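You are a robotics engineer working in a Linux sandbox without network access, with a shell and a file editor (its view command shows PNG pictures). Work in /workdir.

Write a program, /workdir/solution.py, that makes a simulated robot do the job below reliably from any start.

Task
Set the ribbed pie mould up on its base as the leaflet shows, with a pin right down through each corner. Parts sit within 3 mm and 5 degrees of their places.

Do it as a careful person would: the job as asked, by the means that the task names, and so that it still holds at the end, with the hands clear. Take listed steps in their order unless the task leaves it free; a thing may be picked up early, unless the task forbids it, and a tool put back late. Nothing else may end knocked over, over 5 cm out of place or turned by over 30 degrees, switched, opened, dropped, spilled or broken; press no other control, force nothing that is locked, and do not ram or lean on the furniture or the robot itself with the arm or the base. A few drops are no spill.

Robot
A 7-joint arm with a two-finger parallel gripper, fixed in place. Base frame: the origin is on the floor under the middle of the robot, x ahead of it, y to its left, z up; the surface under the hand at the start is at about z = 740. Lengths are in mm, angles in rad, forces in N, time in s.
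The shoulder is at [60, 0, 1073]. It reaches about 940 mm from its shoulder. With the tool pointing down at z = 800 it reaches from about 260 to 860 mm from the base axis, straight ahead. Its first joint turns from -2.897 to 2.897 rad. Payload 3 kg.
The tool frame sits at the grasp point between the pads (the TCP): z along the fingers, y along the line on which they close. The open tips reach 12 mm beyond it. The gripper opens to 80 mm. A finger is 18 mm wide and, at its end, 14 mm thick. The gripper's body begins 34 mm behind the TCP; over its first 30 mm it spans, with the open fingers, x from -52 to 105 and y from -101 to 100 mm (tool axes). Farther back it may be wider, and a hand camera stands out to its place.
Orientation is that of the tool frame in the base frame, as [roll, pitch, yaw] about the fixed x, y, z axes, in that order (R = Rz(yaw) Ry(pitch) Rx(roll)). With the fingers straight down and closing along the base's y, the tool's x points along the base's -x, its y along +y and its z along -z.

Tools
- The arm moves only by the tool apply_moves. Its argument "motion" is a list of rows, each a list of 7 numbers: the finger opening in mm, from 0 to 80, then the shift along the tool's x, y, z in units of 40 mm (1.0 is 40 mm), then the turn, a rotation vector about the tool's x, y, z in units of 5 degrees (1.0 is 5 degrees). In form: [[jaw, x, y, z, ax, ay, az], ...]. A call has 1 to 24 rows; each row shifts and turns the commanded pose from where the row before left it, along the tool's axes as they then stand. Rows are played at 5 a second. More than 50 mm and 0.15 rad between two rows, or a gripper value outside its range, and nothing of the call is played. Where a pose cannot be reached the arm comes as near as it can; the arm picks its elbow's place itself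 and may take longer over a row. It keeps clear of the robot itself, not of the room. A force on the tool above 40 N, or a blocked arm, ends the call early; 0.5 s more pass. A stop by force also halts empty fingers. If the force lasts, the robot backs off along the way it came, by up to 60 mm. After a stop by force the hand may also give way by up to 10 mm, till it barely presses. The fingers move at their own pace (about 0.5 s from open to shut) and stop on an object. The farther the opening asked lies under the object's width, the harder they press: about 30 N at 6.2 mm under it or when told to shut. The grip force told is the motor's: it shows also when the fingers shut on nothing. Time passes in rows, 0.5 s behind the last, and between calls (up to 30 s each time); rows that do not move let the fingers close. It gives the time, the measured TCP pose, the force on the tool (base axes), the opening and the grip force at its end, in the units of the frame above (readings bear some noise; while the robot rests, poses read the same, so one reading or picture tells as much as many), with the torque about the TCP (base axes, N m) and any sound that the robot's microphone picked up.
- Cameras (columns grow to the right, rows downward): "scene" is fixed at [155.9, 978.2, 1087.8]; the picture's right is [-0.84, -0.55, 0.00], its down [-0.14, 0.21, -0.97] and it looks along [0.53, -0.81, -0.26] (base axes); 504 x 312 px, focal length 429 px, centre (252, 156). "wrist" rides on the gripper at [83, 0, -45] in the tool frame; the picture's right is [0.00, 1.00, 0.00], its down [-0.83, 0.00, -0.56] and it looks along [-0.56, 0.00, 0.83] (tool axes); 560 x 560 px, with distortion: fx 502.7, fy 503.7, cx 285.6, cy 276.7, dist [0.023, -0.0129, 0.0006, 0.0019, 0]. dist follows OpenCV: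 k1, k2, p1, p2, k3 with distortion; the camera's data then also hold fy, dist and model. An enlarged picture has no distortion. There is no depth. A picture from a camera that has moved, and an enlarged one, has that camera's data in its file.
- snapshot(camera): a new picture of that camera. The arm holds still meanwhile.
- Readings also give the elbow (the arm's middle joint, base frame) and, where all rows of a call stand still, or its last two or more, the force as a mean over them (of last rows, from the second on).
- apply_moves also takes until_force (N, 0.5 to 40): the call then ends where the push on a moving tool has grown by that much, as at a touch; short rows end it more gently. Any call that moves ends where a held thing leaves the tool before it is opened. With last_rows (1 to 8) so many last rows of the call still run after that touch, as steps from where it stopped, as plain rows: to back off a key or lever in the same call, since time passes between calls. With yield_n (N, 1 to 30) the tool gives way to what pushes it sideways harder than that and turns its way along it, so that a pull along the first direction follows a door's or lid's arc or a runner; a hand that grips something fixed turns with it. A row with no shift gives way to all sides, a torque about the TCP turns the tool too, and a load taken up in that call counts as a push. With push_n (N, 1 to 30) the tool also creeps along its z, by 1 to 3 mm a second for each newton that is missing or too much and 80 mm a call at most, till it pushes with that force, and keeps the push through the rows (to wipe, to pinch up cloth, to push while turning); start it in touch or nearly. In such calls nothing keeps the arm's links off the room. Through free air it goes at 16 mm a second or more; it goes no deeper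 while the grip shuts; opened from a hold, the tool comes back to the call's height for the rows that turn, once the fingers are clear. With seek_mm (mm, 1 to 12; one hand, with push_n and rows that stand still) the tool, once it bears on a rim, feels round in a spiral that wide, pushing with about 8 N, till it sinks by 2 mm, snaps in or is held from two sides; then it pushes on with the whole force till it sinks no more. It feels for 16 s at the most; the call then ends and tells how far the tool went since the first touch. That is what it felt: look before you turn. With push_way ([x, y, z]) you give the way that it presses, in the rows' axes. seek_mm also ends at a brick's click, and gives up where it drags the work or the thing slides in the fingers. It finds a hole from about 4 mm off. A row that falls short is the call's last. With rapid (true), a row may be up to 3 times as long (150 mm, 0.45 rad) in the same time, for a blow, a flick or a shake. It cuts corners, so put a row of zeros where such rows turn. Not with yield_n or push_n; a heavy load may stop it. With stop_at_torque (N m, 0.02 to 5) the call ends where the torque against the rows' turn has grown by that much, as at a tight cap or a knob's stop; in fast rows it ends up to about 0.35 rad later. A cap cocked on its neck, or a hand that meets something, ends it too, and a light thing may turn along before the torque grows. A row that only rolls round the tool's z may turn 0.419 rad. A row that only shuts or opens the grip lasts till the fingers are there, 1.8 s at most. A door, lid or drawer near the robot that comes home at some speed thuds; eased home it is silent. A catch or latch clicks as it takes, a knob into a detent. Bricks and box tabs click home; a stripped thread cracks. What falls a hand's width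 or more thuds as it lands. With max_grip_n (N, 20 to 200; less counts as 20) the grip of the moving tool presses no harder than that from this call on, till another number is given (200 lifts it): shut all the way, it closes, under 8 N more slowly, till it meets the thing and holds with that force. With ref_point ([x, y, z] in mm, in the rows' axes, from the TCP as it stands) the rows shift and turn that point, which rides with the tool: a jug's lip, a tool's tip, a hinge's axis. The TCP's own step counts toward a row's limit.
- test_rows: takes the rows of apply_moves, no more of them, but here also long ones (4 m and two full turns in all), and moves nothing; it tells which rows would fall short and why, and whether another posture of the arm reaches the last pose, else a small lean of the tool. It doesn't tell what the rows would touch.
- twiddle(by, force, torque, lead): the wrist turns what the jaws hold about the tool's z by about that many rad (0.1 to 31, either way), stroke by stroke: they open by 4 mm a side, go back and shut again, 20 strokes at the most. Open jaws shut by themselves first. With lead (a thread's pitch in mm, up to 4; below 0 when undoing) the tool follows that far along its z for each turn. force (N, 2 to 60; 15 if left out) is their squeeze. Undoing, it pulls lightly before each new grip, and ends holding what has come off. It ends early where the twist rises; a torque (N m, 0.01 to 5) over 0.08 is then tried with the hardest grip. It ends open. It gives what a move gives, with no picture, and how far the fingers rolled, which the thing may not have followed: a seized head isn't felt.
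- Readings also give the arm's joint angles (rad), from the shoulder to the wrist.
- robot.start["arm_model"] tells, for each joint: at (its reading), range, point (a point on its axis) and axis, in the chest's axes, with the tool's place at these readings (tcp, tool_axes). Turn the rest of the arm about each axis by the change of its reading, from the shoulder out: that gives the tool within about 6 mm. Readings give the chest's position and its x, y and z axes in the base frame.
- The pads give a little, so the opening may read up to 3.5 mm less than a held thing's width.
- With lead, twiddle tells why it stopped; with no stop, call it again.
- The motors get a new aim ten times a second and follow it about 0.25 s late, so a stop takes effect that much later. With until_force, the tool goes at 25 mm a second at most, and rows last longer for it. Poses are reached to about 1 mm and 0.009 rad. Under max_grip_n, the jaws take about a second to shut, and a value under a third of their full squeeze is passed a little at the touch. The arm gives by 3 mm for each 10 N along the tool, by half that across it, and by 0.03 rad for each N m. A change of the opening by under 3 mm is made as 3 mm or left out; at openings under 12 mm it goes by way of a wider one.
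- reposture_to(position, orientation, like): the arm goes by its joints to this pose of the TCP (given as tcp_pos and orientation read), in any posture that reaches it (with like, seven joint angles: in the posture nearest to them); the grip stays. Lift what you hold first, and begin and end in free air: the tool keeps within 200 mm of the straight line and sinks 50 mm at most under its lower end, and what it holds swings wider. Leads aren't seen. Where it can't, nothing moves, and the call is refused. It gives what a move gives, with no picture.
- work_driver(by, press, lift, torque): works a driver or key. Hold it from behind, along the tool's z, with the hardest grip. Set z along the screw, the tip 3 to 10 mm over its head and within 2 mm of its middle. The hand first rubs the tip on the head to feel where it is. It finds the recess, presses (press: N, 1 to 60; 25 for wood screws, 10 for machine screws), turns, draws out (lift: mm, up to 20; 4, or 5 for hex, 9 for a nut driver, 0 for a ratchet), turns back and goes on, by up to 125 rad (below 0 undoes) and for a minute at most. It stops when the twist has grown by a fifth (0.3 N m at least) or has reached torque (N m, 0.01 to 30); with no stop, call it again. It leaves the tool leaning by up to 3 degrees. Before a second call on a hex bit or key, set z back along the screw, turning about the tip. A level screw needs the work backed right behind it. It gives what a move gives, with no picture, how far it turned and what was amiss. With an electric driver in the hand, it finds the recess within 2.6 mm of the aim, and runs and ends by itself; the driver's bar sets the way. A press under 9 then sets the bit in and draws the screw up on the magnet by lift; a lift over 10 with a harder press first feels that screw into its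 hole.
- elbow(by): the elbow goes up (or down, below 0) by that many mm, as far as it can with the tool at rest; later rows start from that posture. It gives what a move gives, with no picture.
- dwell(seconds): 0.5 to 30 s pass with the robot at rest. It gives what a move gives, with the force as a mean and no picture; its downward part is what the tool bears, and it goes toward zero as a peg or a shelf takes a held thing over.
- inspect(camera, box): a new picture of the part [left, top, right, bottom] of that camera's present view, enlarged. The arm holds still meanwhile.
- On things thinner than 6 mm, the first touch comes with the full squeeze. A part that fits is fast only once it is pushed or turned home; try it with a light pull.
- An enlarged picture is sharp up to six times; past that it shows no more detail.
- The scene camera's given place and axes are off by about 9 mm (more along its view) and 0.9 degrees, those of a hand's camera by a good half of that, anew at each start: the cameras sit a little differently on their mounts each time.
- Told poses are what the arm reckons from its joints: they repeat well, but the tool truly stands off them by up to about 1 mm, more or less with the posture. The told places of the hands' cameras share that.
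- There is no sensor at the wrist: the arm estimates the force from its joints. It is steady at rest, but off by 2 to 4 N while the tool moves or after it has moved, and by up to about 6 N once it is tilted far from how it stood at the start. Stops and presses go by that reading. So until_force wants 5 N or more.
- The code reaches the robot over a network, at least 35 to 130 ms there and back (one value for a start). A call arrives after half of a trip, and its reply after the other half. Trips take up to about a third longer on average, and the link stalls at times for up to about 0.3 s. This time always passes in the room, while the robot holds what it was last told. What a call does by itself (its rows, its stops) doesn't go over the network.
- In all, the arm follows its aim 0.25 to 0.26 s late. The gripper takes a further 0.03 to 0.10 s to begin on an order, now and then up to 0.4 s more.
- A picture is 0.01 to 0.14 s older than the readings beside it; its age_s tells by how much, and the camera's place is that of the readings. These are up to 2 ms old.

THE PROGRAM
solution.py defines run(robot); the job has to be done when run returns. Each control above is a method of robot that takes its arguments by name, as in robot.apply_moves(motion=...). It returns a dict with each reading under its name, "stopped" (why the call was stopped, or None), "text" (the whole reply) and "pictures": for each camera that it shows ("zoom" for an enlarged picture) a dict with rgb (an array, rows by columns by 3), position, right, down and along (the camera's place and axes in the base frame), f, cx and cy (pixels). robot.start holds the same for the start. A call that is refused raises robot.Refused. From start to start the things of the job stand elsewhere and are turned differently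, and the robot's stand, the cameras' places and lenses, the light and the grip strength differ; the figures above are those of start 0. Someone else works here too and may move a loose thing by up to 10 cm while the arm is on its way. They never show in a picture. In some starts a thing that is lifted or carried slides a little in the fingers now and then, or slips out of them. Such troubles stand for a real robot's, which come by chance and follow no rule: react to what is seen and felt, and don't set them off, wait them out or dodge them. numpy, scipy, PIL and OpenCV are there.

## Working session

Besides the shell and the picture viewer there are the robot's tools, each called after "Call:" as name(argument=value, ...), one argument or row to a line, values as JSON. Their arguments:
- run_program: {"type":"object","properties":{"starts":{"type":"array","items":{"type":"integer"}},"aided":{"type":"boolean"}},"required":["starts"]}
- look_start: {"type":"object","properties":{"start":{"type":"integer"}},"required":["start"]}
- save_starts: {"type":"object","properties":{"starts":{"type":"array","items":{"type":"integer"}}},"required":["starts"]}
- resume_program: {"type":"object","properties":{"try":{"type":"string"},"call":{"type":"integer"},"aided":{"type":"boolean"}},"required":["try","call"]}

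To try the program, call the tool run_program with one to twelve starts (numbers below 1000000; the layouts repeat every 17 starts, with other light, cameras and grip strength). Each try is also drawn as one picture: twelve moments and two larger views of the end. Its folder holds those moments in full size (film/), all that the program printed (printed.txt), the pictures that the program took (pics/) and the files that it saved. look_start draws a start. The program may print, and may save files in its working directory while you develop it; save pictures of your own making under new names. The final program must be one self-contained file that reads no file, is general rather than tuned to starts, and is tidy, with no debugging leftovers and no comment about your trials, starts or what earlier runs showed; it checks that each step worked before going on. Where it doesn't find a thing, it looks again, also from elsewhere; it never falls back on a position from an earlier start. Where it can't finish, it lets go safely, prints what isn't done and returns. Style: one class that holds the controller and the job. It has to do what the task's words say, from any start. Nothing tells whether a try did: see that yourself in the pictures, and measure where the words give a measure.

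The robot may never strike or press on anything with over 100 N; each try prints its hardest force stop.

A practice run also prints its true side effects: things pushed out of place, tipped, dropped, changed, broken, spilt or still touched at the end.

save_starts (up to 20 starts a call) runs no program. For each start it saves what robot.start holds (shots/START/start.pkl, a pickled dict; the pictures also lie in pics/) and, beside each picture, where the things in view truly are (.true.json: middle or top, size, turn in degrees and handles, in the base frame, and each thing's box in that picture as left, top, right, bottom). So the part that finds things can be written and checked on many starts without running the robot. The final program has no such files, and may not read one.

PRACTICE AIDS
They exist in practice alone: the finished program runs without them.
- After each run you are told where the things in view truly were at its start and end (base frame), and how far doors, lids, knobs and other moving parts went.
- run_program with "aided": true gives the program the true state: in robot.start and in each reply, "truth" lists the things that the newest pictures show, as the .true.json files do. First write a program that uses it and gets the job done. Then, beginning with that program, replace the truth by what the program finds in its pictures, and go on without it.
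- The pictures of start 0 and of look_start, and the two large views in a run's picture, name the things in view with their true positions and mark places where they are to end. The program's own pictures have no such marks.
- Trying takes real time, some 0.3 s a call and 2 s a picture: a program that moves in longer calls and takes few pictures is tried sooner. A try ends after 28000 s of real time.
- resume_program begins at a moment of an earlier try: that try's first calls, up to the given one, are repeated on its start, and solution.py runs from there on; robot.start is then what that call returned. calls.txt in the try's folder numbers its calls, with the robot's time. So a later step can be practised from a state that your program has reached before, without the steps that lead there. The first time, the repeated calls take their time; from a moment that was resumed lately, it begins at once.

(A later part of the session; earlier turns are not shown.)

```bash
cd /workdir && sed -n 18,42p dev/p3_find.py; cat dev/p4_plan.py
```

```text
    return mask > 0


def patches(view, mask, z, least, grain=5):
    """The mask's patches of at least so many mm2 and grain px across, each as the smallest rectangle round it at height z."""
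    mask = cv2.morphologyEx((mask & clear_of_fingers(view)).astype(np.uint8), cv2.MORPH_OPEN, np.ones((grain, grain)))
    found = []
    for contour in cv2.findContours(mask, cv2.RETR_EXTERNAL, cv2.CHAIN_APPROX_NONE)[0]:
        rim = on_plane(view, contour[:, 0], z)[:, :2].astype(np.float32)
        area = cv2.contourArea(rim)
        if area >= least:
            middle, (a, b), angle = cv2.minAreaRect(rim)
            found.append(Record(pose=upright((*middle, TABLE_Z), angle * DEG + (a < b) * np.pi / 2),
                                size=np.array([max(a, b), min(a, b)]), area=area))
    return sorted(found, key=lambda patch: -patch.area)


def base_patches(view):
    """Dark blue patches that may be the base or a part of it."""
    light, warmth = view.rgb.mean(2), hue(view)
    bright = light > np.percentile(light, 70)
    mask = (light < 0.62 * np.median(light[bright])) & (warmth < np.median(warmth[bright]) - 0.4)
    return [p for p in patches(view, mask, TABLE_Z + BASE_TOP, 2500) if p.size[0] < 290 and p.size[1] < 175]




# ---------------------------------------------------------------- reach, room and paths

HALF_TURN = upright((0, 0, 0), np.pi)
FLAT_PITCHES = (0, 15, -15, 28)
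UPPER_ARM, FOREARM, WRIST_OFFSET, FLANGE, LEAST_BEND = 326.6, 392.8, 88.0, 207.0, -17 * DEG


def azimuth(point):
    return np.arctan2(point[1] - SHOULDER[1], point[0] - SHOULDER[0])


def polar(T):
    """A tool pose as [azimuth, radius, height, heading from the azimuth, lean], all seen from the shoulder."""
    lean, heading = lean_and_heading(T)
    around = azimuth(T[:3, 3])
    return np.r_[around, length((T[:3, 3] - SHOULDER)[:2]), T[2, 3], 45 * DEG + wrap(heading - around - 45 * DEG), lean]


def from_polar(q):
    T = pose(turn=q[4:]) @ hand((0, 0, 0), q[0] + q[3])
    T[:3, 3] = SHOULDER[0] + q[1] * np.cos(q[0]), SHOULDER[1] + q[1] * np.sin(q[0]), q[2]
    return T


def spare_reach(T):
    """About how many mm the tool is from the nearest limit of the arm's stretch or of the wrist's bend or roll."""
    way = T[:3, 3] - FLANGE * T[:3, 2] - SHOULDER
    along = way @ T[:3, 2]
    across = length(way - along * T[:3, 2]) - WRIST_OFFSET
    stretch = np.hypot(along, across)
    at_wrist = np.arccos(np.clip((stretch ** 2 + FOREARM ** 2 - UPPER_ARM ** 2) / (2 * stretch * FOREARM), -1, 1))
    bend = np.arctan2(across, along) - at_wrist
    return min(715 - stretch, stretch - 235, 200 * (bend - LEAST_BEND), 2 * (160 - abs(polar(T)[3] / DEG - 45)))


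def cloud(things):
    """Points all over these things."""
    points = [np.zeros((1, 3))]
    for thing in things:
        for low, high in thing.kind.boxes:
            axes = [np.linspace(a, b, 2 + int((b - a) / 10)) for a, b in zip(low, high)]
            points.append(apply(thing.pose, np.stack(np.meshgrid(*axes), -1).reshape(-1, 3)))
    return np.concatenate(points)


def gaps(T, boxes, points):
    """The distances of the points from boxes that are given in the frame T."""
    local = np.ascontiguousarray(apply(inv(T), points).T)
    squares = [sum((axis - axis.clip(a, b)) ** 2 for axis, a, b in zip(local, low, high)) for low, high in boxes]
    return np.sqrt(np.min(squares, 0)).T


def gap(T, boxes, points):
    return gaps(T, boxes, points).min()


def strain(T, opening, points, room=14.0):
    """0 for a pose with reach and room to spare; it grows as they dwindle, to infinity."""
    reach = spare_reach(T)
    possible = reach > 0 and apply(T, HAND_CORNERS)[:, 2].min() > TABLE_Z + BASE_TOP + 2
    free = gap(T, HAND_BOXES + finger_boxes(opening), points) if possible else 0
    return np.inf if free < 2 else 8 * (max(0, 1 - reach / 20) ** 2 + max(0, 1 - free / room) ** 2)


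def easiest(places, held, opening, points):
    """The place that the hand gets to most easily with a part held so: (strain, place)."""
    options = [(place.cost + sum(strain(shifted(place.pose, above * EZ) @ inv(held), opening, points) for above in (0, 80)),
                place) for place in places]
    return min(options, key=lambda option: option[0], default=(np.inf, None))


def straight(start, goal, step):
    """Poses on the straight line from start to goal, at most step mm apart."""
    change = inv(start) @ goal
    count = int(np.ceil(max(length(change[:3, 3]) / step, length(turn_of(change)) / 0.08, 1e-6)))
    return [start @ pose(change[:3, 3] * s, turn_of(change) * s) for s in np.arange(1, count + 1) / count]


def arched(start, goal, rise, pull):
    """Poses from start to goal; the hand crosses over rise mm above the higher one and pull mm nearer to the robot."""
    first, last = polar(start), polar(goal)
    stations = np.array([first, first, last, last])
    stations[1:3, 2] = max(first[2], last[2]) + rise
    farthest = max(max(first[1], last[1]) - pull, 400)
    stations[1:3, 1] = np.minimum(stations[1:3, 1], farthest)
    poses = []
    for a, b in zip(stations, stations[1:]):
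        d = b - a
        way = length(np.array([d[0] * max(a[1], b[1]), d[1], d[2]]))
        count = int(np.ceil(max(way / 42, (abs(d[0] + d[3]) + length(d[4:])) / 0.14)))
        poses += [from_polar(a + d * k / count) for k in range(1, count + 1)]
    return poses or [goal]


def both_ways(values):
    return sorted({sign * value for value in values for sign in (1, -1)})


def grips(kind):
    """The ways to grip a standing part, the best first: its cost, the hand's pose on it, and its own in the hand."""
    ways = []
    for (i, offset), (j, height), pitch, roll in product(
            enumerate(kind.offsets), enumerate(kind.heights), both_ways(kind.pitches), both_ways(kind.rolls)):
        place = (-offset, 0, height)
        cost = 0.3 * i + 0.8 * j + abs(pitch) / 6 + abs(roll) / kind.rolls[1] * 0.6
        ways += [Record(cost=cost, hand=turn @ hand(place, 0, pitch * DEG, roll * DEG),
                        held=inv(hand(place, 0, pitch * DEG))) for turn in (np.eye(4), HALF_TURN)]
    return sorted(ways, key=lambda way: way.cost)


def on_tips(point, heading, pitch):
    """The tool pose that has the lowest edge of the fingertips at this point."""
    return hand(point, heading, pitch * DEG) @ pose((6 * np.sign(pitch), 0, -FINGER_TIP))


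def flat_grips(kind):
    """The same for a lying part: across a pin's ring, or between the foot and the bead of a wall.

    A pin's pose in the hand leaves its skew out, since it is the hand that has to be square to the base's edge.
    """
    offsets, skews = ((0,), both_ways([RING_SKEW])) if kind is PIN else (both_ways(np.arange(0, kind.half - 15, 10)), (0,))
    ways = []
    for offset, skew, heading, pitch in product(offsets, skews, (0, np.pi), FLAT_PITCHES):
        T = inv(lying(kind, (0, 0, 0), 0)) @ on_tips((offset, 0, 1 - kind.rest), heading + (kind is PIN) * np.pi / 2, pitch)
        ways.append(Record(cost=abs(offset) / 25 + abs(pitch) / 8, hand=pose(turn=skew * EY) @ T, held=inv(T)))
    return sorted(ways, key=lambda way: way.cost)


def keeps_off(things, points, by, room):
    """Whether the points, shifted along by, keep this room from the things; where they lack it, they have to gain it."""
    path = points + np.linspace(0, 1, 20)[:, None, None] * by
    distances = (gaps(thing.pose, thing.kind.boxes, path) for thing in things)
    return all(np.all(d >= np.minimum(room, d[0]) - 0.5) and np.all(d[-1] >= room) for d in distances)
```

```bash
cd /workdir && sed -n 1,480p dev/p5_job.py
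```

```text
# ---------------------------------------------------------------- the job

ORDER = (END, SIDE, PIN)
GRASP_MARGIN, RELEASE_MARGIN = 20.0, 12.0
MOST_SETBACKS, MOST_STEPS = 16, 90
# Strokes on a fallen pin: how far down its shaft they begin, their angle from it (degrees) and their length.
RAKE_STROKES = [(17, 90, 22), (17, 90, 45), (17, 90, 70), (17, 90, 110), (17, 70, 50), (17, 70, 90), (17, 50, 35),
                (17, 50, 70), (17, 30, 60), (17, 30, 100), (40, 90, 35), (65, 90, 35)]


class MouldJob:
    """The controller and the job.  A step that goes wrong raises RuntimeError; the job then looks anew and goes on."""

    def __init__(self, robot):
        self.robot = robot
        self.note(robot.start)
        self.jaw = 80.0
        self.mount = np.eye(4)
        self.camera = inv(self.tool) @ camera_pose(robot.start["pictures"]["wrist"])
        self.base = self.leaflet = self.holder = self.held = self.warmth = self.last_seen = None
        self.table = TABLE_Z
        self.loose, self.fallen, self.homes, self.lifts, self.strokes = [], [], [], [], []
        # A slot's place is where its part belongs, its pose where that was seen (None while empty), on the base.
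        self.slots = [Record(kind=kind, place=upright(at, yaw), pose=None) for kind, at, yaw in (
            [(END, (x, 0, GROOVE_FLOOR), np.pi / 2) for x in (-CORNER_X, CORNER_X)]
            + [(SIDE, (0, y, GROOVE_FLOOR), 0) for y in (-CORNER_Y, CORNER_Y)]
            + [(PIN, (x, y, GROOVE_FLOOR + PIN_LENGTH), 0) for x in (-CORNER_X, CORNER_X) for y in (-CORNER_Y, CORNER_Y)])]

    # ------------------------------------------------------------ what is known

    def fitted(self):
        return [slot for slot in self.slots if slot.pose is not None]

    def empty(self, kind):
        return [slot for slot in self.slots if slot.kind is kind and slot.pose is None]

    def lacks_walls(self):
        return bool(self.empty(END) or self.empty(SIDE))

    def at_hand(self, kind):
        return [part for part in self.loose if part.kind is kind]

    def unseen(self):
        """The kinds of which a part is not accounted for."""
        parts = self.loose + self.fallen + self.load()
        return [kind for kind in ORDER if sum(part.kind is kind for part in parts) < len(self.empty(kind))]

    def forget(self, part):
        self.last_seen = middle_of(part)
        self.loose, self.fallen = ([other for other in parts if other is not part] for parts in (self.loose, self.fallen))

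    def around(self, but=None):
        """All that is known to stand or lie about, besides the mould."""
        return [thing for thing in self.loose + self.fallen + [self.holder, self.leaflet] if thing and thing is not but]

    def things(self, but=None):
        return self.around(but) + [Record(kind=slot.kind, pose=self.base @ slot.pose) for slot in self.fitted() if slot is not but]

    def obstacles(self, but=None):
        return cloud(self.things(but) + ([] if self.base is None else [Record(kind=BASE, pose=self.base)]))

    def load(self):
        return [Record(kind=self.held.kind, pose=self.tool @ self.held.pose)] if self.held else []

    def off_base(self, point):
        return beside(self.base, BASE_HALF, point)

    def slabs(self):
        """The flat things that a part may lie on, each with its half sides and the height of its top."""
        slabs = [Record(kind=BASE, pose=self.base, half=BASE_HALF, top=BASE_TOP)]
        if self.holder:
            slabs.append(Record(kind=HOLDER, pose=self.holder.pose, half=HOLDER_HALF, top=HOLDER_TOP))
        return slabs

    def floor(self, point, margin=SHAFT_R):
        """The highest place that a pin's point can come down on, within this margin of the point."""
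        tops = [slab.top for slab in self.slabs() if beside(slab.pose, slab.half, point) < margin]
        return np.r_[point[:2], self.table + max(tops, default=0)]

    def far_out(self, point):
        """A cost that grows as the point leaves the part of the table on which the things stood."""
        marks = [T[:3, 3] for T in self.homes + [thing.pose for thing in [self.leaflet] if thing]]
        marks += [apply(slab.pose, (x, y, 0)) for slab in self.slabs() for x, y in product(*(both_ways([h]) for h in slab.half))]
        hull = cv2.convexHull(np.float32(marks)[:, :2].copy())
        return (max(0, -cv2.pointPolygonTest(hull, (float(point[0]), float(point[1])), True)) / 40) ** 2

    # ------------------------------------------------------------ moving

    def note(self, reply):
        self.tool = pose(reply["tcp_pos"], Rotation.from_euler("xyz", reply["orientation"]).as_rotvec())
        self.opening, self.joints = reply["opening"], np.array(reply["joint angles"])

    def play(self, poses, **options):
        """Takes the tool through these poses; tells whether something stopped it."""
        steps = [inv(a) @ b for a, b in zip([self.tool] + poses, poses)]
        rows = [[self.jaw] + np.r_[step[:3, 3] / 40, turn_of(step) / (5 * DEG)].tolist() for step in steps]
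        for first in range(0, len(rows), 24):
            reply = self.robot.apply_moves(motion=rows[first:first + 24], **options)
            self.note(reply)
            if self.held and self.opening < 1.0:
                name, self.held, self.last_seen = self.held.kind.name, None, np.r_[self.tool[:2, 3], self.table]
                raise RuntimeError(f"the {name} slipped out of the fingers")
            if reply["stopped"]:
                return True
        return False

    def glide(self, goal, step=25.0, **options):
        return self.play(straight(self.tool, goal, step), **options)

    def rise(self, by, step=25.0, **options):
        return self.glide(shifted(self.tool, by * EZ), step, **options)

    def jaws(self, opening):
        self.jaw = opening
        self.play([self.tool] * 3)

    def travel(self, goal):
        """Goes to goal by the lowest path that keeps the hand and its load off everything; tells whether it got there."""
        points = self.obstacles()

        def room(T):
            free = gap(T, HAND_BOXES + finger_boxes(max(self.jaw, self.opening)), points)
            return min(free, gap(T @ self.held.pose, self.held.kind.boxes, points)) if self.held else free

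        wanted = min(20, room(self.tool) - 2, room(goal) - 2)
        best, best_margin = None, -np.inf
        for rise, pull in sorted(product((0, 40, 90, 160), (0, 60, 130, 220)), key=sum):
            poses = arched(self.tool, goal, rise, pull)
            margin = min(min(room(T) - wanted, spare_reach(T) - min(0, spare_reach(self.tool))) for T in poses)
            if margin > best_margin:
                best, best_margin = poses, margin
            if margin >= 0:
                break
        if self.play(best):
            raise RuntimeError("the hand was stopped on its way")
        if 2.5 < length(self.tool[:3, 3] - goal[:3, 3]) < 30:
            self.glide(goal)
        return length(self.tool[:3, 3] - goal[:3, 3]) < 5

    def reach(self, goal):
        if not self.travel(goal):
            raise RuntimeError("the arm did not get where it was sent")

    def straighten(self):
        """Brings the elbow back over the arm's plane, before its drift winds a joint up.  For an empty hand, high up."""
        like = self.joints.copy()
        like[[0, 2, 4]] = azimuth(self.tool[:3, 3]), 0, 0
        if abs(self.joints[2]) > 0.35 and not self.held:
            with suppress(self.robot.Refused):
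                self.note(self.robot.reposture_to(position=self.tool[:3, 3].tolist(), like=like.tolist(),
                                                  orientation=Rotation.from_matrix(self.tool[:3, :3]).as_euler("xyz").tolist()))

    def settle(self, goal, points, tolerance=0.35, shake=2.0):
        """Corrects the pose until these points of the tool frame are where goal puts them.

        The joints stick, so each correction comes down from a little aside.
        """
        for _ in range(6):
            error = apply(self.tool, points) - apply(goal, points)
            if length(error * (1, 1, 0.4)).max() < tolerance:
                return
            aside = shifted(goal, (shake, shake, 4)) @ upright((0, 0, 0), 0.01 * shake)
            self.play(straight(self.tool, aside, 25) + [shifted(goal, 3 * EZ), goal])

    def touch_down(self, goal, beyond=10.0, ease=1.0):
        """Comes down till it touches, at most so far beyond goal, and eases off; tells how high above goal it ends."""
        if (self.glide(shifted(goal, 8 * EZ), 10, until_force=10)
                or self.glide(shifted(goal, -beyond * EZ), 1.2, until_force=6)):
            self.rise(ease)
        return self.tool[2, 3] - goal[2, 3]

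    # ------------------------------------------------------------ looking

    def look(self):
        picture = self.robot.snapshot(camera="wrist")["pictures"]["wrist"]
        return view_of(picture, self.mount, self.camera, opening=self.opening, load=self.load(), warmth=self.warmth)

    def open_view(self):
        """Has empty fingers open wide on the next move."""
        if not self.held:
            self.jaw = 80.0

    def look_from(self, T):
        if self.travel(T):
            self.straighten()
        return self.look()

    def aimed(self, point, distance, heading, pitch):
        """The tool pose from which the camera looks at the point, over the top of what is held."""
        T = hand((0, 0, 0), heading, pitch * DEG)
        return shifted(T, point - apply(T @ self.camera, distance * (EZ - 0.2 * bool(self.held) * EY)))

    def look_at(self, point, distance, headings, pitches):
        """Takes a picture of the point from the first of these directions that is open."""
        self.open_view()
        points = self.obstacles()
        poses = [self.aimed(point, distance + more, heading, pitch)
                 for more in (0, 40, 90) for heading in headings for pitch in pitches]
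        return self.look_from(min(poses, key=lambda T: strain(T, self.jaw, points, 30)))

    def look_down_at(self, point):
        return self.look_at(point, 340, [azimuth(point)], (14, 7, 0, -7))

    def look_across(self, T, height, distance, pitches):
        """Takes a picture of an oblong thing from one of its long sides."""
        middle = T[:3, 3] + height * EZ
        headings = sorted((yaw_of(T) + turn for turn in (np.pi / 2, -np.pi / 2)),
                          key=lambda heading: abs(wrap(heading - azimuth(middle))))
        return self.look_at(middle, distance, headings, pitches)

    def look_round(self, point):
        """Takes three pictures of the point's surroundings, from unlike directions that hide little of them."""
        self.open_view()
        points, near = self.obstacles(), point + np.array(list(product(range(-40, 41, 10), range(-40, 41, 10), [0])))
        poses = [self.aimed(point, 280, azimuth(point) + turn * DEG, pitch)
                 for turn in range(-105, 196, 25) for pitch in (24, 10, -4)]
        eyes = np.array([(T @ self.camera)[:3, 3] for T in poses])
        costs = np.array([strain(T, self.jaw, points, 30) + 15 * behind_things(self.things(), Record(pose=pose(eye)), near).mean()
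                          for T, eye in zip(poses, eyes)])
        chosen = []
        for _ in range(3):
            chosen.append(poses[costs.argmin()])
            costs += 10 * np.maximum(0, 1 - length(eyes - eyes[costs.argmin()]) / 200) ** 2
        return [self.look_from(T) for T in sorted(chosen, key=lambda T: polar(T)[3])]

    def sweep(self, middle, stagger=0.0):
        """Yields pictures from high up, on a near and a far arc about this azimuth."""
        self.open_view()
        near = [(turn, 400, 12) for turn in (52, 18, -18, -52)]
        far = [(turn, 650, 5) for turn in (-44, -22, 0, 22, 44)]
        for turn, radius, pitch in near + far:
            heading = middle + (turn + stagger) * DEG
            yield self.look_from(hand(SHOULDER + radius * level(heading), heading, pitch * DEG))

    def find_base(self):
        """Seeks the empty base until a picture shows all of it."""
        start = azimuth(self.tool[:3, 3])
        for view in chain([self.look()], *(self.sweep(start + turn * DEG) for turn in (-20, 40, -80))):
            for patch in base_patches(view)[:2]:
                for _ in range(3):
                    if not 250 < length((patch.pose[:3, 3] - SHOULDER)[:2]) < 950:
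                        break
                    close = self.look_at(patch.pose[:3, 3], 410, [azimuth(patch.pose[:3, 3])], (8, 0))
                    base = whole_base(close, self.table)
                    if base is not None:
                        self.warmth = table_warmth(close)
                        return base
                    patch = (base_patches(close) or [patch])[0]
        raise RuntimeError("the base was not found")

    def calibrate(self):
        """Finds how the camera sits on the hand, from pictures that show the base in different places."""
        base = self.find_base()
        views, seats = [], []
        for self.jaw, turn, pitch, distance, aside in (
                (60, 0, 0, 410, 90), (30, -70, 8, 390, 0), (60, 0, 26, 350, -80),
                (30, 0, 12, 380, 90), (60, 70, 8, 390, -80), (30, 130, 22, 380, 0)):
            heading = azimuth(base[:3, 3]) + turn * DEG
            views.append(self.look_from(self.aimed(base[:3, 3] + aside * level(heading + np.pi / 2), distance, heading, pitch)))
            seats.append(inv(self.tool) @ views[-1].told)
        seat = pose(np.mean(seats, 0)[:3, 3], turn_of(np.mean(seats, 0)))
        for view in views:
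            view.tool = view.told @ inv(seat)
        found = fit_mount(views, base)
        if not found:
            raise RuntimeError("the pictures of the base don't agree")
        self.mount, self.base = found
        self.camera, self.table = seat @ self.mount, self.base[2, 3]

    def note_walls(self, views):
        """Adds the standing walls in these pictures to the loose parts, in place of those thought to be there."""
        screens = [thing for thing in (self.leaflet, self.holder) if thing]
        for kind in (END, SIDE):
            taken = [self.base @ slot.pose for slot in self.fitted() if slot.kind is kind]
            walls = [wall for height in (0, (GROOVE_FLOOR + BASE_TOP) / 2)
                     for wall in walls_in(views, kind, self.table + height, screens)
                     if (self.off_base(wall.pose[:3, 3]) > 0) == (height == 0)
                     and all(length(wall.pose[:2, 3] - T[:2, 3]) > 25 for T in taken)]
            known = [part for part in self.at_hand(kind)
                     if all(length(part.pose[:3, 3] - wall.pose[:3, 3]) > 18 for wall in walls)]
            self.loose = [part for part in self.loose if part.kind is not kind] + (walls + known)[:len(self.empty(kind))]

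    def note_holder(self, views):
        """Takes the holder's place over from these pictures, with its pins; tells whether they show it."""
        holder = holder_in(views, self.table)
        if holder and self.holder:
            if holder.pose[:3, 0] @ self.holder.pose[:3, 0] < 0:
                holder.pose = holder.pose @ HALF_TURN
            self.move_holder(holder.pose)
        elif holder:
            self.holder = holder
            self.loose += [Record(kind=PIN, pose=holder.pose @ pose((x, 0, RING_Z))) for x in HOLDER_HOLES]
        return holder is not None

    def move_holder(self, T):
        change = T @ inv(self.holder.pose)
        for thing in [self.holder] + [pin for pin in self.at_hand(PIN) if self.off_base(pin.pose[:3, 3]) > 0]:
            thing.pose = change @ thing.pose

    def track_holder(self, view):
        """Measures the holder; tells whether it is about where it was."""
        found = fit([view], holder_outline, self.holder.pose, (3, 3, 0.7, 0, 0, 0.02), (5, 2.5, 1.2), orange, self.load())
        if found.support > 0.4:
            self.move_holder(found.pose)
        return found.support > 0.4

    def count_pins(self):
        """Looks which pins stand in the holder."""
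        view = self.look_across(self.holder.pose, 60, 290, (0, -6, 6))
        if not self.note_holder([view]):
            self.survey()
            view = self.look_across(self.holder.pose, 60, 290, (0, -6, 6))
            if not self.note_holder([view]):
                raise RuntimeError("the pin holder was not found")
        self.loose = [part for part in self.loose if part.kind is not PIN or self.off_base(part.pose[:3, 3]) == 0]
        self.loose += pins_in(view, self.holder)

    def note_pin_near(self, point):
        """Looks from all round for a fallen pin near this point."""
        found = fallen_pin(self.look_round(self.floor(point) + 5 * EZ), self.table, self.things())
        if found and found.support > 0.3:
            # The jaws are to close level, whichever way the ring has rolled.
            T = along_axis(found.pose[:3, 3], found.pose[:3, 2])
            self.fallen.append(Record(kind=PIN, pose=T if lies(T) else T @ upright((0, 0, 0), np.pi / 2)))

    def note_fallen_pins(self, views):
        """Looks closer at the brass in these pictures that is no known pin."""
        found = [patch for view in views for patch in patches(view, stray_brass(view, self.things()), self.table + 10, 70, 1)]
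        visited = []
        for patch in sorted(found, key=lambda patch: -patch.area):
            spot = patch.pose[:3, 3]
            if PIN in self.unseen() and len(visited) < 3 and all(length(spot - other) > 60 for other in visited):
                visited.append(spot)
                self.note_pin_near(spot)

    def note_fallen_walls(self, views, kind):
        """Looks closer at what may be a wall of this kind that lies flat in these pictures."""
        guesses = [(fit_lying([view], kind, guess.pose, (6, 3, 1.5, 1), self.things()), guess) for view in views
                   for guess in lying_in(view, kind, self.table, self.things())]
        for rough, part in sorted(guesses, key=lambda pair: -pair[0].support * pair[1].likeness)[:3]:
            if rough.support > 0.3 and kind in self.unseen() and all(
                    length(middle_of(part) - middle_of(other)) > 15 for other in self.fallen):
                found = fit_lying(self.look_round(middle_of(part)), kind, rough.pose, (8, 4, 2, 1, 0.6), self.things())
                if found.support > 0.45:
                    self.fallen.append(Record(kind=kind, pose=found.pose))

    def note_all(self, views):
        self.note_holder(views)
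        self.note_walls(views)
        for kind in self.unseen():
            if kind is PIN:
                self.note_fallen_pins(views)
            else:
                self.note_fallen_walls(views, kind)

    def survey(self):
        """Looks the table over for the leaflet, the pin holder and the parts that are still needed."""
        for stagger in (0, 12, -30, 32):
            views = list(self.sweep(azimuth(self.base[:3, 3]), stagger))
            self.leaflet = leaflet_in(views) or self.leaflet
            self.note_all(views)
            if not self.unseen():
                break
        self.homes = self.homes or [part.pose for part in self.loose if part.kind is not PIN]

    def seek(self):
        """Looks for the parts that are not accounted for: where one was last seen, then all over the table."""
        if self.last_seen is not None:
            if PIN in self.unseen() and self.holder:
                self.count_pins()
            if self.unseen():
                self.note_all([self.look_down_at(self.last_seen)])
        if self.unseen():
            self.survey()
        self.last_seen = None

    def track_base(self, view):
        """Measures the base, roughly with its walls, then by its own edges; tells whether it is about where it was."""
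        rough = fit([view], mould_outline(self.fitted()), self.base, (3, 3, 0.7, 0, 0, 0.02), (4, 2.5, 1.5),
                    others=self.around() + self.load(), play=0.4)
        found = fit([view], base_outline, rough.pose, (1.5, 1.5, 0.5, 0, 0, 0.01), (4, 2, 1, 0.5),
                    others=self.things() + self.load(), play=0.1)
        edges = [np.abs(found.points[:, axis]) > BASE_HALF[axis] - 1 for axis in (0, 1)]
        there = rough.support > 0.35 and all(found.hits[edge].sum() >= 0.3 * (edge.sum() - 8) for edge in edges)
        if there:
            self.base = found.pose
        return there

    def refind_base(self):
        """Seeks the base from above, round where it was."""
        old = self.base
        for aside in (0, 80, -80):
            view = self.look_down_at(old[:3, 3] + aside * level(azimuth(old[:3, 3]) + np.pi / 2))
            if self.track_base(view):
                return
            for patch in base_patches(view):
                yaw = yaw_of(old) + wrap(yaw_of(patch.pose) - yaw_of(old), np.pi)
                rough = upright((*patch.pose[:2, 3], self.table), yaw)
                self.base = fit([view], base_outline, rough, (20, 20, 1, 0, 0, 0.2), (25, 12, 6, 3)).pose
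                if self.track_base(view):
                    return
            self.base = old
        raise RuntimeError("the base is no longer where it was")

    def seated(self, slot, view):
        """The pose on the base of the part that the picture shows in this slot, or None."""
        guess = self.base @ slot.place
        if slot.kind is PIN:
            found = ring_at(view, guess, (2, 1.5, 1.5, 0, 0, 0.15), self.load())
            there = found.support > 0.3
        else:
            found = best_fit([view], wall_outline(slot.kind, BASE_TOP), guess, [pose((0, y, 0)) for y in (-1.2, 1.2)],
                             (1, 1, 0.3, 0.005, 0.005, 0.015), (2, 1, 0.5, 0.4), others=self.things(but=slot) + self.load())
            seen, bright = glint(view, found.pose, slot.kind)
            there = found.support + bright.sum() / (seen.sum() + 1) > 0.95
        return inv(self.base) @ found.pose if there and length(found.pose[:3, 3] - guess[:3, 3]) < 4 else None

    def check(self):
        """Looks whether all that was put in sits in its place, and measures it anew."""
        doubtful = self.fitted()
        for pitches in ((14, 6, 0), (0, -8), (26, 20)):
            view = self.look_across(self.base, 30, 290, pitches)
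            if not self.track_base(view):
                self.refind_base()
                continue
            seats = [(slot, self.seated(slot, view)) for slot in doubtful]
            doubtful = [slot for slot, seat in seats
                        if seat is None or abs(wrap(yaw_of(seat) - yaw_of(slot.place), np.pi)) > 4 * DEG]
            for slot, seat in seats:
                slot.pose = slot.pose if seat is None else seat
            if not doubtful:
                return view
        for slot in doubtful:
            slot.pose, self.last_seen = None, self.base[:3, 3]
        raise RuntimeError("not all parts sit where they were put")

    # ------------------------------------------------------------ picking a part up

    def open_slots(self, kind):
        """The empty slots, each either way round, as places for a part."""
        return [Record(pose=self.base @ slot.place @ turn, cost=0, slot=slot, on_base=slot.place @ turn)
                for slot in self.empty(kind) for turn in (np.eye(4), HALF_TURN)]

    def free_spots(self, kind):
        """Places where a part can stand and wait: where the walls stood, or the holder's empty holes."""
        if kind is PIN:
            spots = [self.holder.pose @ pose((x, 0, RING_Z)) for x in HOLDER_HOLES]
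            points = cloud(self.at_hand(PIN) + self.fallen)
        else:
            spots = [T @ pose((0, aside, 0)) for T in self.homes for aside in (0, -50, 50)]
            points = self.obstacles()
        return [Record(pose=T @ turn, cost=self.far_out(T[:3, 3])) for T in spots
                if gap(T, kind.boxes, points) > 15 for turn in (np.eye(4), HALF_TURN)]

    def shows(self, kind, held):
        """Whether the camera sees the far tube of a wall that is held so."""
        mouth = apply(inv(self.camera) @ held, (-kind.span, 0, kind.tube[1]))
        return mouth[2] > 30 and -0.36 < mouth[1] / mouth[2] < 0.2

    def plan_grip(self, parts, places):
        """Chooses one of these like parts, and a grip with which it can be taken and brought to one of the places."""
        kind, flat = parts[0].kind, lies(parts[0].pose)
        width = kind.width if flat or any(part is parts[0] for part in self.fallen) else kind.thickness
        clouds = [(part, self.obstacles(but=part), cloud([part])) for part in parts]
        best, least = None, np.inf
        for grip in flat_grips(kind) if flat else grips(kind):
            if grip.cost < least and (flat or kind is PIN or self.shows(kind, grip.held)):
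                for (part, points, own), margin in product(clouds, (GRASP_MARGIN - 2, 9) if width > 10 else (GRASP_MARGIN,)):
                    T = part.pose @ grip.hand
                    total = grip.cost + (GRASP_MARGIN - margin) / 2 + strain(T, width + margin, points)
                    if total < least and gap(T, HAND_BOXES, own) > 5:
                        total += sum(strain(shifted(T, by * EZ), width + margin, points) for by in (45, 90))
                        total += easiest(places, grip.held, width + RELEASE_MARGIN, points)[0]
                        if total < least:
                            best, least = Record(part=part, grip=grip, width=width, opening=width + margin, cost=total), total
        return best

    def remeasure(self, part):
```

```bash
cd /workdir && sed -n 480,980p dev/p5_job.py
```

```text
    def remeasure(self, part):
        """Measures a loose part from close by, and makes sure that it is still there."""
        view = self.look()
        if lies(part.pose):
            found = fit_lying([view], part.kind, part.pose, (4, 2, 1, 0.5), self.things(but=part))
            there, part.pose = found.support > 0.3, found.pose
        elif part.kind is not PIN:
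            found = best_fit([view], wall_outline(part.kind), part.pose, [pose(2.5 * level(k * np.pi / 4)) for k in range(8)],
                             (2, 2, 1.5, 0, 0, 0.02), (1.5, 0.8, 0.5, 0.4), others=self.things(but=part))
            there, part.pose = found.support > 0.3, found.pose
        elif self.off_base(part.pose[:3, 3]) > 10:
            there = self.track_holder(view)
        else:
            on_base = inv(self.base) @ part.pose
            there, part.pose = self.track_base(view), self.base @ on_base
        if not there:
            self.forget(part)
            raise RuntimeError(f"the {part.kind.name} is not where it was")

    def take(self, plan):
        """Grips a part as planned and lifts it."""
        part, grip, flat = plan.part, plan.grip, lies(plan.part.pose)
        self.jaw = plan.opening
        self.reach(shifted(part.pose @ grip.hand, 90 * EZ))
        self.remeasure(part)
        free = not self.glide(shifted(part.pose @ grip.hand, 30 * EZ), 12, until_force=10)
        if free:
            self.remeasure(part)
            if flat:
                free = self.touch_down(shifted(part.pose @ grip.hand, -EZ), 3, part.kind is not PIN) < 4
            else:
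                free = not self.glide(part.pose @ grip.hand, 12, until_force=10)
        if not free:
            self.forget(part)
            raise RuntimeError(f"the fingers met something on their way to the {part.kind.name}")
        if not flat:
            self.remeasure(part)
            self.settle(part.pose @ grip.hand, np.zeros((1, 3)), 0.6, 0)
        slack = inv(part.pose @ grip.hand) @ self.tool
        self.jaws(0.0)
        self.forget(part)
        if not (part.kind.thickness if part.kind is PIN else plan.width) - 2.5 < self.opening < plan.width + 1.5:
            raise RuntimeError(f"the fingers did not close on the {part.kind.name}")
        taken = shifted(grip.held, -slack[:3, 3] * (1, 0, 1))
        if part.kind is PIN and not flat:
            taken = spun(taken, self.opening)
        self.held = Record(kind=part.kind, pose=taken, taken=taken, width=self.opening + 0.5, tries=0, felt=False)
        self.last_seen = None
        up = EZ if flat else (self.tool @ self.held.pose)[:3, 2]
        self.glide(shifted(self.tool, 35 * up), 10)
        self.glide(shifted(self.tool, (70 if part.kind is PIN else 50) * up))

    def pick(self, kind):
        """Looks at the standing parts of this kind once more, and takes the handiest."""
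        if not self.at_hand(kind):
            self.fallen, self.lifts = [], []
            raise RuntimeError(f"no {kind.name} was found that can be taken")
        if kind is PIN:
            self.count_pins()
        else:
            plan = self.plan_grip(self.at_hand(kind), self.open_slots(kind))
            part = plan.part if plan else self.at_hand(kind)[0]
            view = self.look_down_at(part.pose[:3, 3] + 40 * EZ)
            self.forget(part)
            self.note_holder([view])
            self.note_walls([view])
        parts = [part for part in self.at_hand(kind) if self.off_base(part.pose[:3, 3]) < 30] or self.at_hand(kind)
        plan = parts and self.plan_grip(parts, self.open_slots(kind))
        if not plan:
            raise RuntimeError(f"the {kind.name} is {'out of reach' if parts else 'not where it was'}")
        self.take(plan)

    # ------------------------------------------------------------ putting it in

    def measure_held(self):
        """Measures how the part sits in the hand, where it may have slid down or swung; gives the picture."""
        view, held = self.look(), self.held
        if held.kind is PIN:
            # A slide looks much like a lean.  Unless the pin's reach has been felt, a clear one counts as a slide.
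            guess = view.tool @ spun(held.taken, 0)
            slid = best_fit([view], point_outline, guess, [pose((0, 0, -by)) for by in range(4, 22, 4)],
                            (0, 1, 8, 0.02, 0, 0), (3, 2, 1.2, 0.8), orange)
            if not held.felt and slid.support > 0.6 and (inv(guess) @ slid.pose)[2, 3] < -3.5:
                guess = slid.pose
            found = best_fit([view], point_outline, guess, [pose(turn=(0, lean * DEG, 0)) for lean in both_ways(range(3, 30, 3))],
                             (0.5, 0.7, 0.7, 0.02, 0.03, 0), (2.5, 1.8, 1.2, 0.8), orange, enough=0.62)
        else:
            changes = [inv(held.pose) @ pose(turn=(0, swing * DEG, 0)) @ held.pose @ pose((0, 0, -by))
                       for swing in range(-15, 16, 3) for by in range(0, 22, 3)]
            found = best_fit([view], wall_outline(held.kind), view.tool @ held.pose, changes + [pose(EY), pose(-EY)],
                             (1.5, 0.7, 1.5, 0.01, 0.02, 0.006), (1.5, 0.7, 0.4, 0.25), enough=0.55)
        if found.support > 0.4:
            held.pose = inv(view.tool) @ found.pose
            held.pose = spun(held.pose, held.width) if held.kind is PIN else held.pose
        return view

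    def easiest(self, places, but=None):
        strain, place = easiest(places, self.held.pose, self.held.width + RELEASE_MARGIN, self.obstacles(but))
        if strain == np.inf:
            raise RuntimeError(f"there is no room to put the {self.held.kind.name} down")
        return place

    def holding_at(self, place, above, aside=0.0):
        """The tool pose that has the held part above this place on the base, and aside of it, outward."""
        outward = unit(place[:3, 3] * (1, 1, 0))
        return self.base @ shifted(place, above * EZ + aside * outward) @ inv(self.held.pose)

    def hover(self, above, aside=0.0):
        """Brings the held part over a slot; gives the slot and the part's place on the base."""
        for _ in range(3):
            place = self.easiest(self.open_slots(self.held.kind))
            self.reach(self.holding_at(place.on_base, above, aside))
            if self.track_base(self.measure_held()):
                return place.slot, place.on_base
            self.refind_base()
        raise RuntimeError("the base can't be made out")

    def height_over(self, place):
        return (inv(self.base) @ self.tool @ self.held.pose)[2, 3] - place[2, 3]

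    def release(self):
        width, self.held = self.held.width, None
        self.jaws(min(80.0, width + RELEASE_MARGIN))
        self.rise(30, 10)
        self.rise(50)

    def put_wall(self):
        """Stands the held wall in the groove.  A side comes in from outside, between the tubes of the ends."""
        kind = self.held.kind
        aside = 14.0 if kind is SIDE else 0.0
        slot, place = self.hover(80, aside)
        place = shifted(place, 0.25 * unit(place[:3, 3] * (1, 1, 0)))
        if kind is SIDE:
            tubes = np.concatenate([apply(end.pose, [(-END.span, 0, 20), (END.span, 0, 20)]) for end in self.slots[:2]])
            place[0, 3] = tubes[tubes[:, 1] * place[1, 3] > 0, 0].mean()
        clear = BASE_TOP - GROOVE_FLOOR + 3
        for _ in range(3):
            if self.glide(self.holding_at(place, clear + 4, aside), 12, until_force=10):
                self.rise(8, 4)
                self.measure_held()
                continue
            self.track_base(self.measure_held())
            self.settle(self.holding_at(place, clear, aside), apply(self.held.pose, [(-kind.span, 0, 0), (kind.span, 0, 0)]))
            if not aside or not self.glide(self.holding_at(place, clear), 2, until_force=8):
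                self.rise(-self.height_over(place) - 5, 1, until_force=6)
                if 3 <= self.height_over(place) < clear:
                    self.play([self.tool] * 3, push_n=8, seek_mm=2)
            if self.height_over(place) < 3:
                slot.pose = place
                self.rise(1.0)
                return self.release()
            self.rise(clear + 1 - self.height_over(place), 4)
        self.glide(self.holding_at(place, self.height_over(place), aside), 4)
        raise RuntimeError(f"the {kind.name} did not go into the groove")

    def put_pin(self):
        """Pushes the held pin down through a corner."""
        slot, place = self.hover(WALL_TOP + 40)
        for _ in range(3):
            self.glide(self.holding_at(place, WALL_TOP + 13), 12, until_force=10)
            view = self.measure_held()
            self.track_base(view)
            corner = self.base @ pose((*place[:2, 3], GROOVE_FLOOR + WALL_TOP))
            mouth = fit([view], mouth_outline, corner, (1.5, 1.5, 0.3, 0, 0, 0), (2.5, 1.2, 0.6, 0.3), others=self.load())
            if mouth.support > 0.35:
                place[:2, 3] = apply(inv(self.base), mouth.pose[:3, 3])[:2]
            self.settle(self.holding_at(place, WALL_TOP + 5), apply(self.held.pose, [(0, 0, -PIN_LENGTH)]), 0.4)
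            if not self.rise(7 - self.height_over(place), 3, until_force=10):
                self.rise(-self.height_over(place) - 7, 1, until_force=7)
            height = self.height_over(place)
            if height < 8:
                slot.pose = place
                self.rise(1.0)
                return self.release()
            if height > WALL_TOP - 8:
                # Where the point met the top of the corner tells how far down the pin really reaches.
                slide = (inv(self.held.taken) @ self.held.pose)[2, 3] + WALL_TOP - 1 - height
                self.held.taken, self.held.felt = self.held.taken @ pose((0, 0, slide)), True
            self.rise(max(WALL_TOP + 8 - height, 10), 8)
        raise RuntimeError("the pin did not go down through the corner")

    def put_in(self):
        self.held.tries += 1
        if self.held.kind is PIN:
            self.put_pin()
        else:
            self.put_wall()
        self.check()

    # ------------------------------------------------------------ putting things right

    def set_aside(self):
        """Puts the held part down where it can wait."""
        kind, flat = self.held.kind, lies(self.tool @ self.held.pose)
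        try:
            place = self.easiest(self.ramps(kind) if flat else self.free_spots(kind))
        except RuntimeError:
            return self.let_go()
        for aside in (0, 2, -2):
            self.reach(shifted(place.pose @ inv(self.held.pose), (45 if kind is PIN and not flat else 85) * EZ))
            view = self.look() if flat else self.measure_held()
            if kind is PIN and not flat:
                change = inv(self.holder.pose) @ place.pose
                self.track_holder(view)
                place.pose = self.holder.pose @ change
            if down := self.touch_down(place.pose @ pose((aside, 0, 0)) @ inv(self.held.pose)) < 4:
                break
        self.release()
        self.last_seen = place.pose[:3, 3]
        if down:
            (self.fallen if flat else self.loose).append(Record(kind=kind, pose=place.pose))

    def let_go(self):
        """Lowers the held part, however it hangs, onto a free bit of the table and opens the hand."""
        points = self.obstacles()
        spots = [self.base[:3, 3] + far * level(turn * DEG) for far in (160, 230) for turn in range(0, 360, 20)]
        spot = min(spots, key=lambda spot: strain(hand(spot + 30 * EZ, azimuth(spot)), 40, points) + self.far_out(spot)
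                   - min(140, length(points - spot).min()) / 15)
        self.reach(hand(spot + 170 * EZ, azimuth(spot)))
        self.rise(-170, 4, until_force=8)
        self.release()
        self.last_seen = spot

    def take_out(self, near):
        """Takes one of the parts that came last out of the mould again, the nearest to this point."""
        kind = self.fitted()[-1].kind
        slot = min((slot for slot in self.fitted() if slot.kind is kind),
                   key=lambda slot: length(apply(self.base, slot.place[:3, 3]) - near))
        part, slot.pose = Record(kind=kind, pose=self.base @ slot.pose), None
        self.loose.append(part)
        plan = self.plan_grip([part], self.free_spots(kind))
        if not plan:
            raise RuntimeError(f"the {kind.name} can't be taken out")
        self.take(plan)

    def ramps(self, kind, but=None):
        """Places where a part can lie with its foot toward an edge of the base, to be swung up about that edge."""
        points, places = cloud(self.things(but)), []
        for side, along, run in product(range(4), (0, 25, -25), (8,) if kind is PIN else (28, 60)):
            angle = yaw_of(self.base) + side * np.pi / 2
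            out = level(angle)
            edge = self.base[:3, 3] + BASE_HALF[side % 2] * out + along * np.cross(EZ, out)
            at_edge, start = (lying(kind, edge + (kind.foot + by) * out + kind.rest * EZ, angle + np.pi / 2) for by in (0, run))
            if kind is PIN:
                start = start @ pose((0, 0, -PIN_LENGTH), (-5 * DEG, 0, 0)) @ pose((0, 0, PIN_LENGTH))
            place = Record(pose=start, out=out, run=run, cost=abs(along) / 50 + self.far_out(edge + (run + 85) * out))
            if kind is not PIN:
                place.upright = upright(edge + FOOT_HALF * out, angle + np.pi / 2)
                way = [(WALL_TOP + run + 8, 0), (WALL_TOP, 0), (45, 40), (7, 56)]
                pushes = [[on_tips(edge + (r + FINGER_HALF) * out + z * EZ, heading, 0) for r, z in way]
                          for heading in (angle, angle + np.pi)]
                cost, place.push = min(((sum(strain(T, 0, points) for T in poses), poses[0]) for poses in pushes),
                                       key=lambda option: option[0])
                place.cost += cost + min(strain(place.upright @ grip.hand, kind.thickness + GRASP_MARGIN, points)
                                         for grip in grips(kind) if grip.cost < 1)
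            if place.cost < np.inf and min(gap(T, kind.boxes, points) for T in (at_edge, start)) > 8:
                places.append(place)
        return places

    def swing_up(self, place, across, up):
        """Pushes a lying part against the base's edge and swings it upright: the tool goes so far across and up."""
        if not self.glide(shifted(self.tool, -(place.run + 20) * place.out), 2, until_force=8):
            raise RuntimeError("the base's edge was not met")
        start, lift = self.tool, 0.4 * up
        self.play([start] * 4 + straight(start, shifted(start, lift * EZ), 1.6), push_n=8,
                  push_way=(-place.out @ start[:3, :3]).tolist())
        lean, heading = lean_and_heading(start)
        top = start[:3, 3] - across * place.out + up * EZ
        first, rest = np.arcsin(lift / up), (self.tool[:3, 3] - top) @ place.out
        poses = [shifted(pose(turn=lean * np.cos(angle) / np.cos(first)) @ hand((0, 0, 0), heading),
                         top + rest * np.cos(angle) / np.cos(first) * place.out - up * (1 - np.sin(angle)) * EZ)
                 for angle in np.linspace(first, np.pi / 2, 21)[1:]]
        if self.play(poses, until_force=20):
            raise RuntimeError("the part jammed on its way up")

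    def stand_up(self, plan):
        """Takes a fallen part to the base's edge and stands it up there.  A pin then goes straight to its corner."""
        kind = plan.part.kind
        self.take(plan)
        if not lies(plan.part.pose):
            return
        if kind is PIN and self.lacks_walls():
            return self.let_go()
        place = self.easiest(self.ramps(kind))
        self.reach(shifted(place.pose @ inv(self.held.pose), 85 * EZ))
        self.touch_down(place.pose @ inv(self.held.pose))
        self.last_seen = place.pose[:3, 3]
        if kind is PIN:
            ring = self.held.pose[:3, 3]
            turned = inv(hand((0, 0, 0), lean_and_heading(self.tool)[1])) @ upright((0, 0, 0), yaw_of(place.pose))
            reach = PIN_LENGTH * np.cos(RING_SKEW)
            self.swing_up(place, reach - SHAFT_R, reach)
            self.held.pose = shifted(turned, ring)
            self.glide(shifted(self.tool, 30 * place.out + 8 * EZ), 10)
            view = self.look()
            leans = [pose(turn=(tilt * DEG, skew, 0)) for tilt in both_ways((0, 8, 16)) for skew in both_ways((0, RING_SKEW))]
            found = best_fit([view], pin_outline, view.tool @ self.held.pose, leans,
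                             (1.5, 2, 1.5, 0.1, 0.06, 0.02), (4, 2, 1.2, 0.6), orange, enough=0.7)
            if found.support < 0.45:
                self.let_go()
                raise RuntimeError("the pin did not stand up")
            self.held.pose = self.held.taken = spun(inv(view.tool) @ found.pose, self.held.width)
            self.rise(95)
        else:
            self.release()
            self.jaws(0.0)
            self.reach(shifted(place.push, 60 * EZ))
            if self.touch_down(place.push) > 4:
                raise RuntimeError(f"the fingers did not get behind the {kind.name}")
            self.swing_up(place, WALL_TOP - FOOT_HALF - 1, 56)
            self.glide(shifted(self.tool, 8 * place.out), 4)
            self.rise(60)
            self.loose.append(Record(kind=kind, pose=place.upright))

    def plan_lift(self, part):
        return self.plan_grip([part], self.ramps(part.kind, but=part) if lies(part.pose) else self.open_slots(part.kind))

    def best_stroke(self, part, strokes_on):
        """The first of the fewest strokes that should leave a fallen part where it can be lifted; or None.

        A stroke has a start, a way (by), the pose in which it should leave the part (end), and the points that it
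        moves, with the room that they need.  None is tried twice.
        """
        ramps, points = self.ramps(part.kind, but=part), self.obstacles(but=part)
        fences = self.things(but=part) + [Record(kind=BASE, pose=self.base)]
        farthest = max(3, self.far_out(middle_of(part)))
        routes = [Record(kind=part.kind, pose=part.pose, cost=0, first=None)]
        for _ in range(5):
            longer = {}
            for route in routes:
                for stroke in strokes_on(route):
                    end = Record(kind=part.kind, pose=stroke.end, first=route.first or stroke)
                    end.cost = route.cost + stroke.cost + length(stroke.by) / 100 + (out := self.far_out(middle_of(end)))
                    tried = any(length(old.start - stroke.start) < 6 and length(old.by - stroke.by) < 12 for old in self.strokes)
                    if out < farthest and not tried and all(keeps_off(fences, at, stroke.by, room) for at, room in stroke.moved):
                        longer.setdefault((*middle_of(end)[:2] // 20, yaw_of(end.pose) // 0.5), end)
            routes = sorted(longer.values(), key=lambda end: end.cost - min(120, length(points - middle_of(end)).min()) / 12)[:40]
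            if plans := [plan for end in routes if (plan := self.plan_grip([end], ramps))]:
                return min(plans, key=lambda plan: plan.cost + plan.part.cost).part.first
        return None

    def laid_flat(self, part, by, head):
        """The pose of a fallen part, moved so and laid on the table with its top in the direction head."""
        return lying(part.kind, np.r_[(middle_of(part) + by)[:2], self.table + part.kind.rest],
                     np.arctan2(head[1], head[0]) + np.pi / 2)

    def rake_strokes(self, part):
        """Yields strokes with a held pin's point on a fallen pin.

        Caught in the crook under its ring, the pin follows and trails its shaft.  Farther down it is only pushed aside.
        """
        ring, axis = part.pose[:3, 3], part.pose[:3, 2]
        heading, low = np.arctan2(axis[1], axis[0]), (self.table + 4) * EZ
        walls = [thing for thing in self.things() if thing.kind in (END, SIDE)]
        for side, aside, (down, angle, far) in product((1, -1), (8, 5.5), RAKE_STROKES):
            start = self.floor(ring - down * axis - side * aside * level(heading + np.pi / 2))
            by = far * level(heading + side * angle * DEG)
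            trail = 2 * np.arctan(np.tan(angle * DEG / 2) * np.exp(-far / 65)) if down < 20 else angle * DEG
            end = self.laid_flat(part, by * (down < 50), level(heading + side * (angle * DEG - trail)))
            moved = [(start * (1, 1, 0) + low, 5)] + [(ring * (1, 1, 0) + low, 10)] * (down < 50)
            if (-3 < (ring - down * axis - start)[2] < 35 and keeps_off(walls, start + 30 * EZ, 0 * EZ, 3)
                    and all(spare_reach(hand(at + 80 * EZ, azimuth(at))) > -25 for at in (start, start + by))):
                yield Record(start=start, by=by, end=end, moved=moved, cost=down / 10 + 8 / aside)

    def rake(self, part, stroke):
        """Makes the stroke with the point of a pin that stood in the holder or, failing that, in the mould."""
        if not self.held and self.at_hand(PIN):
            self.pick(PIN)
        elif not self.held:
            self.take_out(stroke.start)
        leans = [np.zeros(3)] + [12 * DEG * level(turn * DEG) for turn in range(0, 360, 45)]
        places = [Record(pose=pose(stroke.start, lean) @ upright(PIN_LENGTH * EZ, turn * DEG), cost=5 * length(lean))
                  for lean in leans for turn in range(0, 360, 30)]
        points = self.obstacles(but=part)
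        for place in places:
            place.cost += strain(shifted(place.pose, stroke.by) @ inv(self.held.pose), self.held.width, points)
        place = self.easiest(places, part)
        self.reach(shifted(place.pose, 105 * EZ) @ inv(self.held.pose))
        self.measure_held()
        for nudge in (0, 2, -2, 4):
            goal = shifted(place.pose, nudge * unit(stroke.by)) @ inv(self.held.pose)
            self.glide(shifted(goal, 14 * EZ), 12, until_force=10)
            self.settle(shifted(goal, 14 * EZ), apply(self.held.pose, [(0, 0, -PIN_LENGTH)]), 0.6)
            if (above := self.touch_down(goal, ease=1.3)) < 3.3:
                break
        self.forget(part)
        self.last_seen = apply(stroke.end, (0, 0, -30))
        stations = []
        for share in np.linspace(0, 1, int(length(stroke.by) / 3)):
            step = self.floor(stroke.start + share * stroke.by, 6)[2] - stroke.start[2] - min(0, above)
            stations.append(shifted(self.tool, share * stroke.by + step * (step < -4) * EZ))
        self.play([T for a, b in zip(stations, stations[1:]) for T in straight(a, b, 4)], until_force=8)
        self.glide(shifted(self.tool, 8 * EZ - 2 * unit(stroke.by)), 4)
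        self.rise(100)
        self.note_pin_near(self.last_seen)

    def drag_strokes(self, part):
        """Yields strokes with the fingertips on a fallen wall."""
        start, head, points = middle_of(part), part.pose[:3, 2], cloud(self.things(but=part))
        plate = apply(self.laid_flat(part, 0, head), [(x, 0, z) for x in np.linspace(-1, 1, 9) * part.kind.span for z in (3, 31, 59)])
        poses = [on_tips(start + 2 * EZ, turn * DEG, pitch) for turn in range(0, 360, 30) for pitch in FLAT_PITCHES]
        costs = [strain(T, 0, points) + strain(shifted(T, 60 * EZ), 0, points) for T in poses]
        for turn, far in product(range(0, 360, 20), (50, 100)):
            by = far * level(turn * DEG)
            cost, T = min(((cost + strain(shifted(T, by), 0, points), T) for cost, T in zip(costs, poses) if cost < np.inf),
                          key=lambda option: option[0], default=(np.inf, None))
            if cost < np.inf:
                yield Record(start=start, by=by, end=self.laid_flat(part, by, head), moved=[(plate, 6)], cost=cost / 4, hand=T)

    def drag(self, part, stroke):
        self.jaws(0.0)
        self.reach(shifted(stroke.hand, 90 * EZ))
        self.forget(part)
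        if self.touch_down(stroke.hand) < 6:
            self.play([self.tool] * 3 + straight(self.tool, shifted(self.tool, stroke.by), 5), push_n=6,
                      push_way=(-self.tool[2, :3]).tolist())
            self.last_seen = self.last_seen + stroke.by
        self.rise(90)

    def rescue(self, part):
        """Takes the next step with a fallen part: stands it up, draws it clear or makes room; tells whether it did."""
        spot = middle_of(part)
        in_the_way = self.off_base(spot) < 40
        if part.kind is PIN and self.lacks_walls() and not in_the_way:
            return False
        strokes_on, make_stroke = (self.rake_strokes, self.rake) if part.kind is PIN else (self.drag_strokes, self.drag)
        if sum(length(old - spot) < 15 for old in self.lifts) < 2 and (plan := self.plan_lift(part)):
            if self.held:
                return False
            self.lifts.append(spot)
            self.stand_up(plan)
        elif stroke := self.best_stroke(part, strokes_on):
            self.strokes.append(stroke)
            make_stroke(part, stroke)
        elif in_the_way and self.fitted():
            if not self.held:
                self.take_out(spot)
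            self.set_aside()
        else:
            return False
        return True

    def regroup(self):
        """After a setback: lifts the hand clear and looks the mould over."""
        if self.tool[2, 3] < self.table + 150:
            if not self.held:
                self.jaws(min(80.0, self.opening + RELEASE_MARGIN))
            self.rise(self.table + 150 - self.tool[2, 3], 12)
        if self.base is not None:
            view = self.check()
            if PIN in self.unseen():
                seats = [self.seated(slot, view) for slot in self.empty(PIN)]
                self.loose += [Record(kind=PIN, pose=self.base @ seat) for seat in seats if seat is not None]

    # ------------------------------------------------------------ the whole

    def advance(self):
        """Takes the next step toward the finished mould."""
        if self.base is None:
            self.calibrate()
        kind = next(kind for kind in ORDER if self.empty(kind))
        blocked = any(slot.kind.rank > kind.rank for slot in self.fitted())
        if self.unseen() and (self.last_seen is not None or not (self.held or self.at_hand(kind))):
            self.seek()
        if self.held:
            sound = self.held.tries < 2 and not lies(self.tool @ self.held.pose)
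            if sound and self.held.kind is PIN and any(self.rescue(part) for part in self.fallen if part.kind is PIN):
                return
            if sound and self.held.kind is kind and not blocked:
                self.put_in()
            else:
                self.set_aside()
        elif blocked:
            self.take_out(apply(self.base, self.empty(kind)[0].place[:3, 3]))
        elif not any(self.rescue(part) for part in self.fallen):
            self.pick(kind)

    def run(self):
        setbacks, troubled = 0, False
        for _ in range(MOST_STEPS):
            try:
                if troubled:
                    troubled = False
                    self.regroup()
                if setbacks >= MOST_SETBACKS or len(self.fitted()) == len(self.slots):
                    break
                self.advance()
            except (RuntimeError, self.robot.Refused) as trouble:
                print(f"Setback: {trouble}.")
                setbacks, troubled = setbacks + 1, True
        for way in (self.set_aside, self.let_go, self.release):
            with suppress(RuntimeError, self.robot.Refused):
                if self.held:
                    way()
        left = [f"{len(self.empty(kind))} {kind.name}(s)" for kind in ORDER if self.empty(kind)]
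        print(f"Not done: {', '.join(left)} not in place." if left else "The mould is set up.")


def run(robot):
    MouldJob(robot).run()
```

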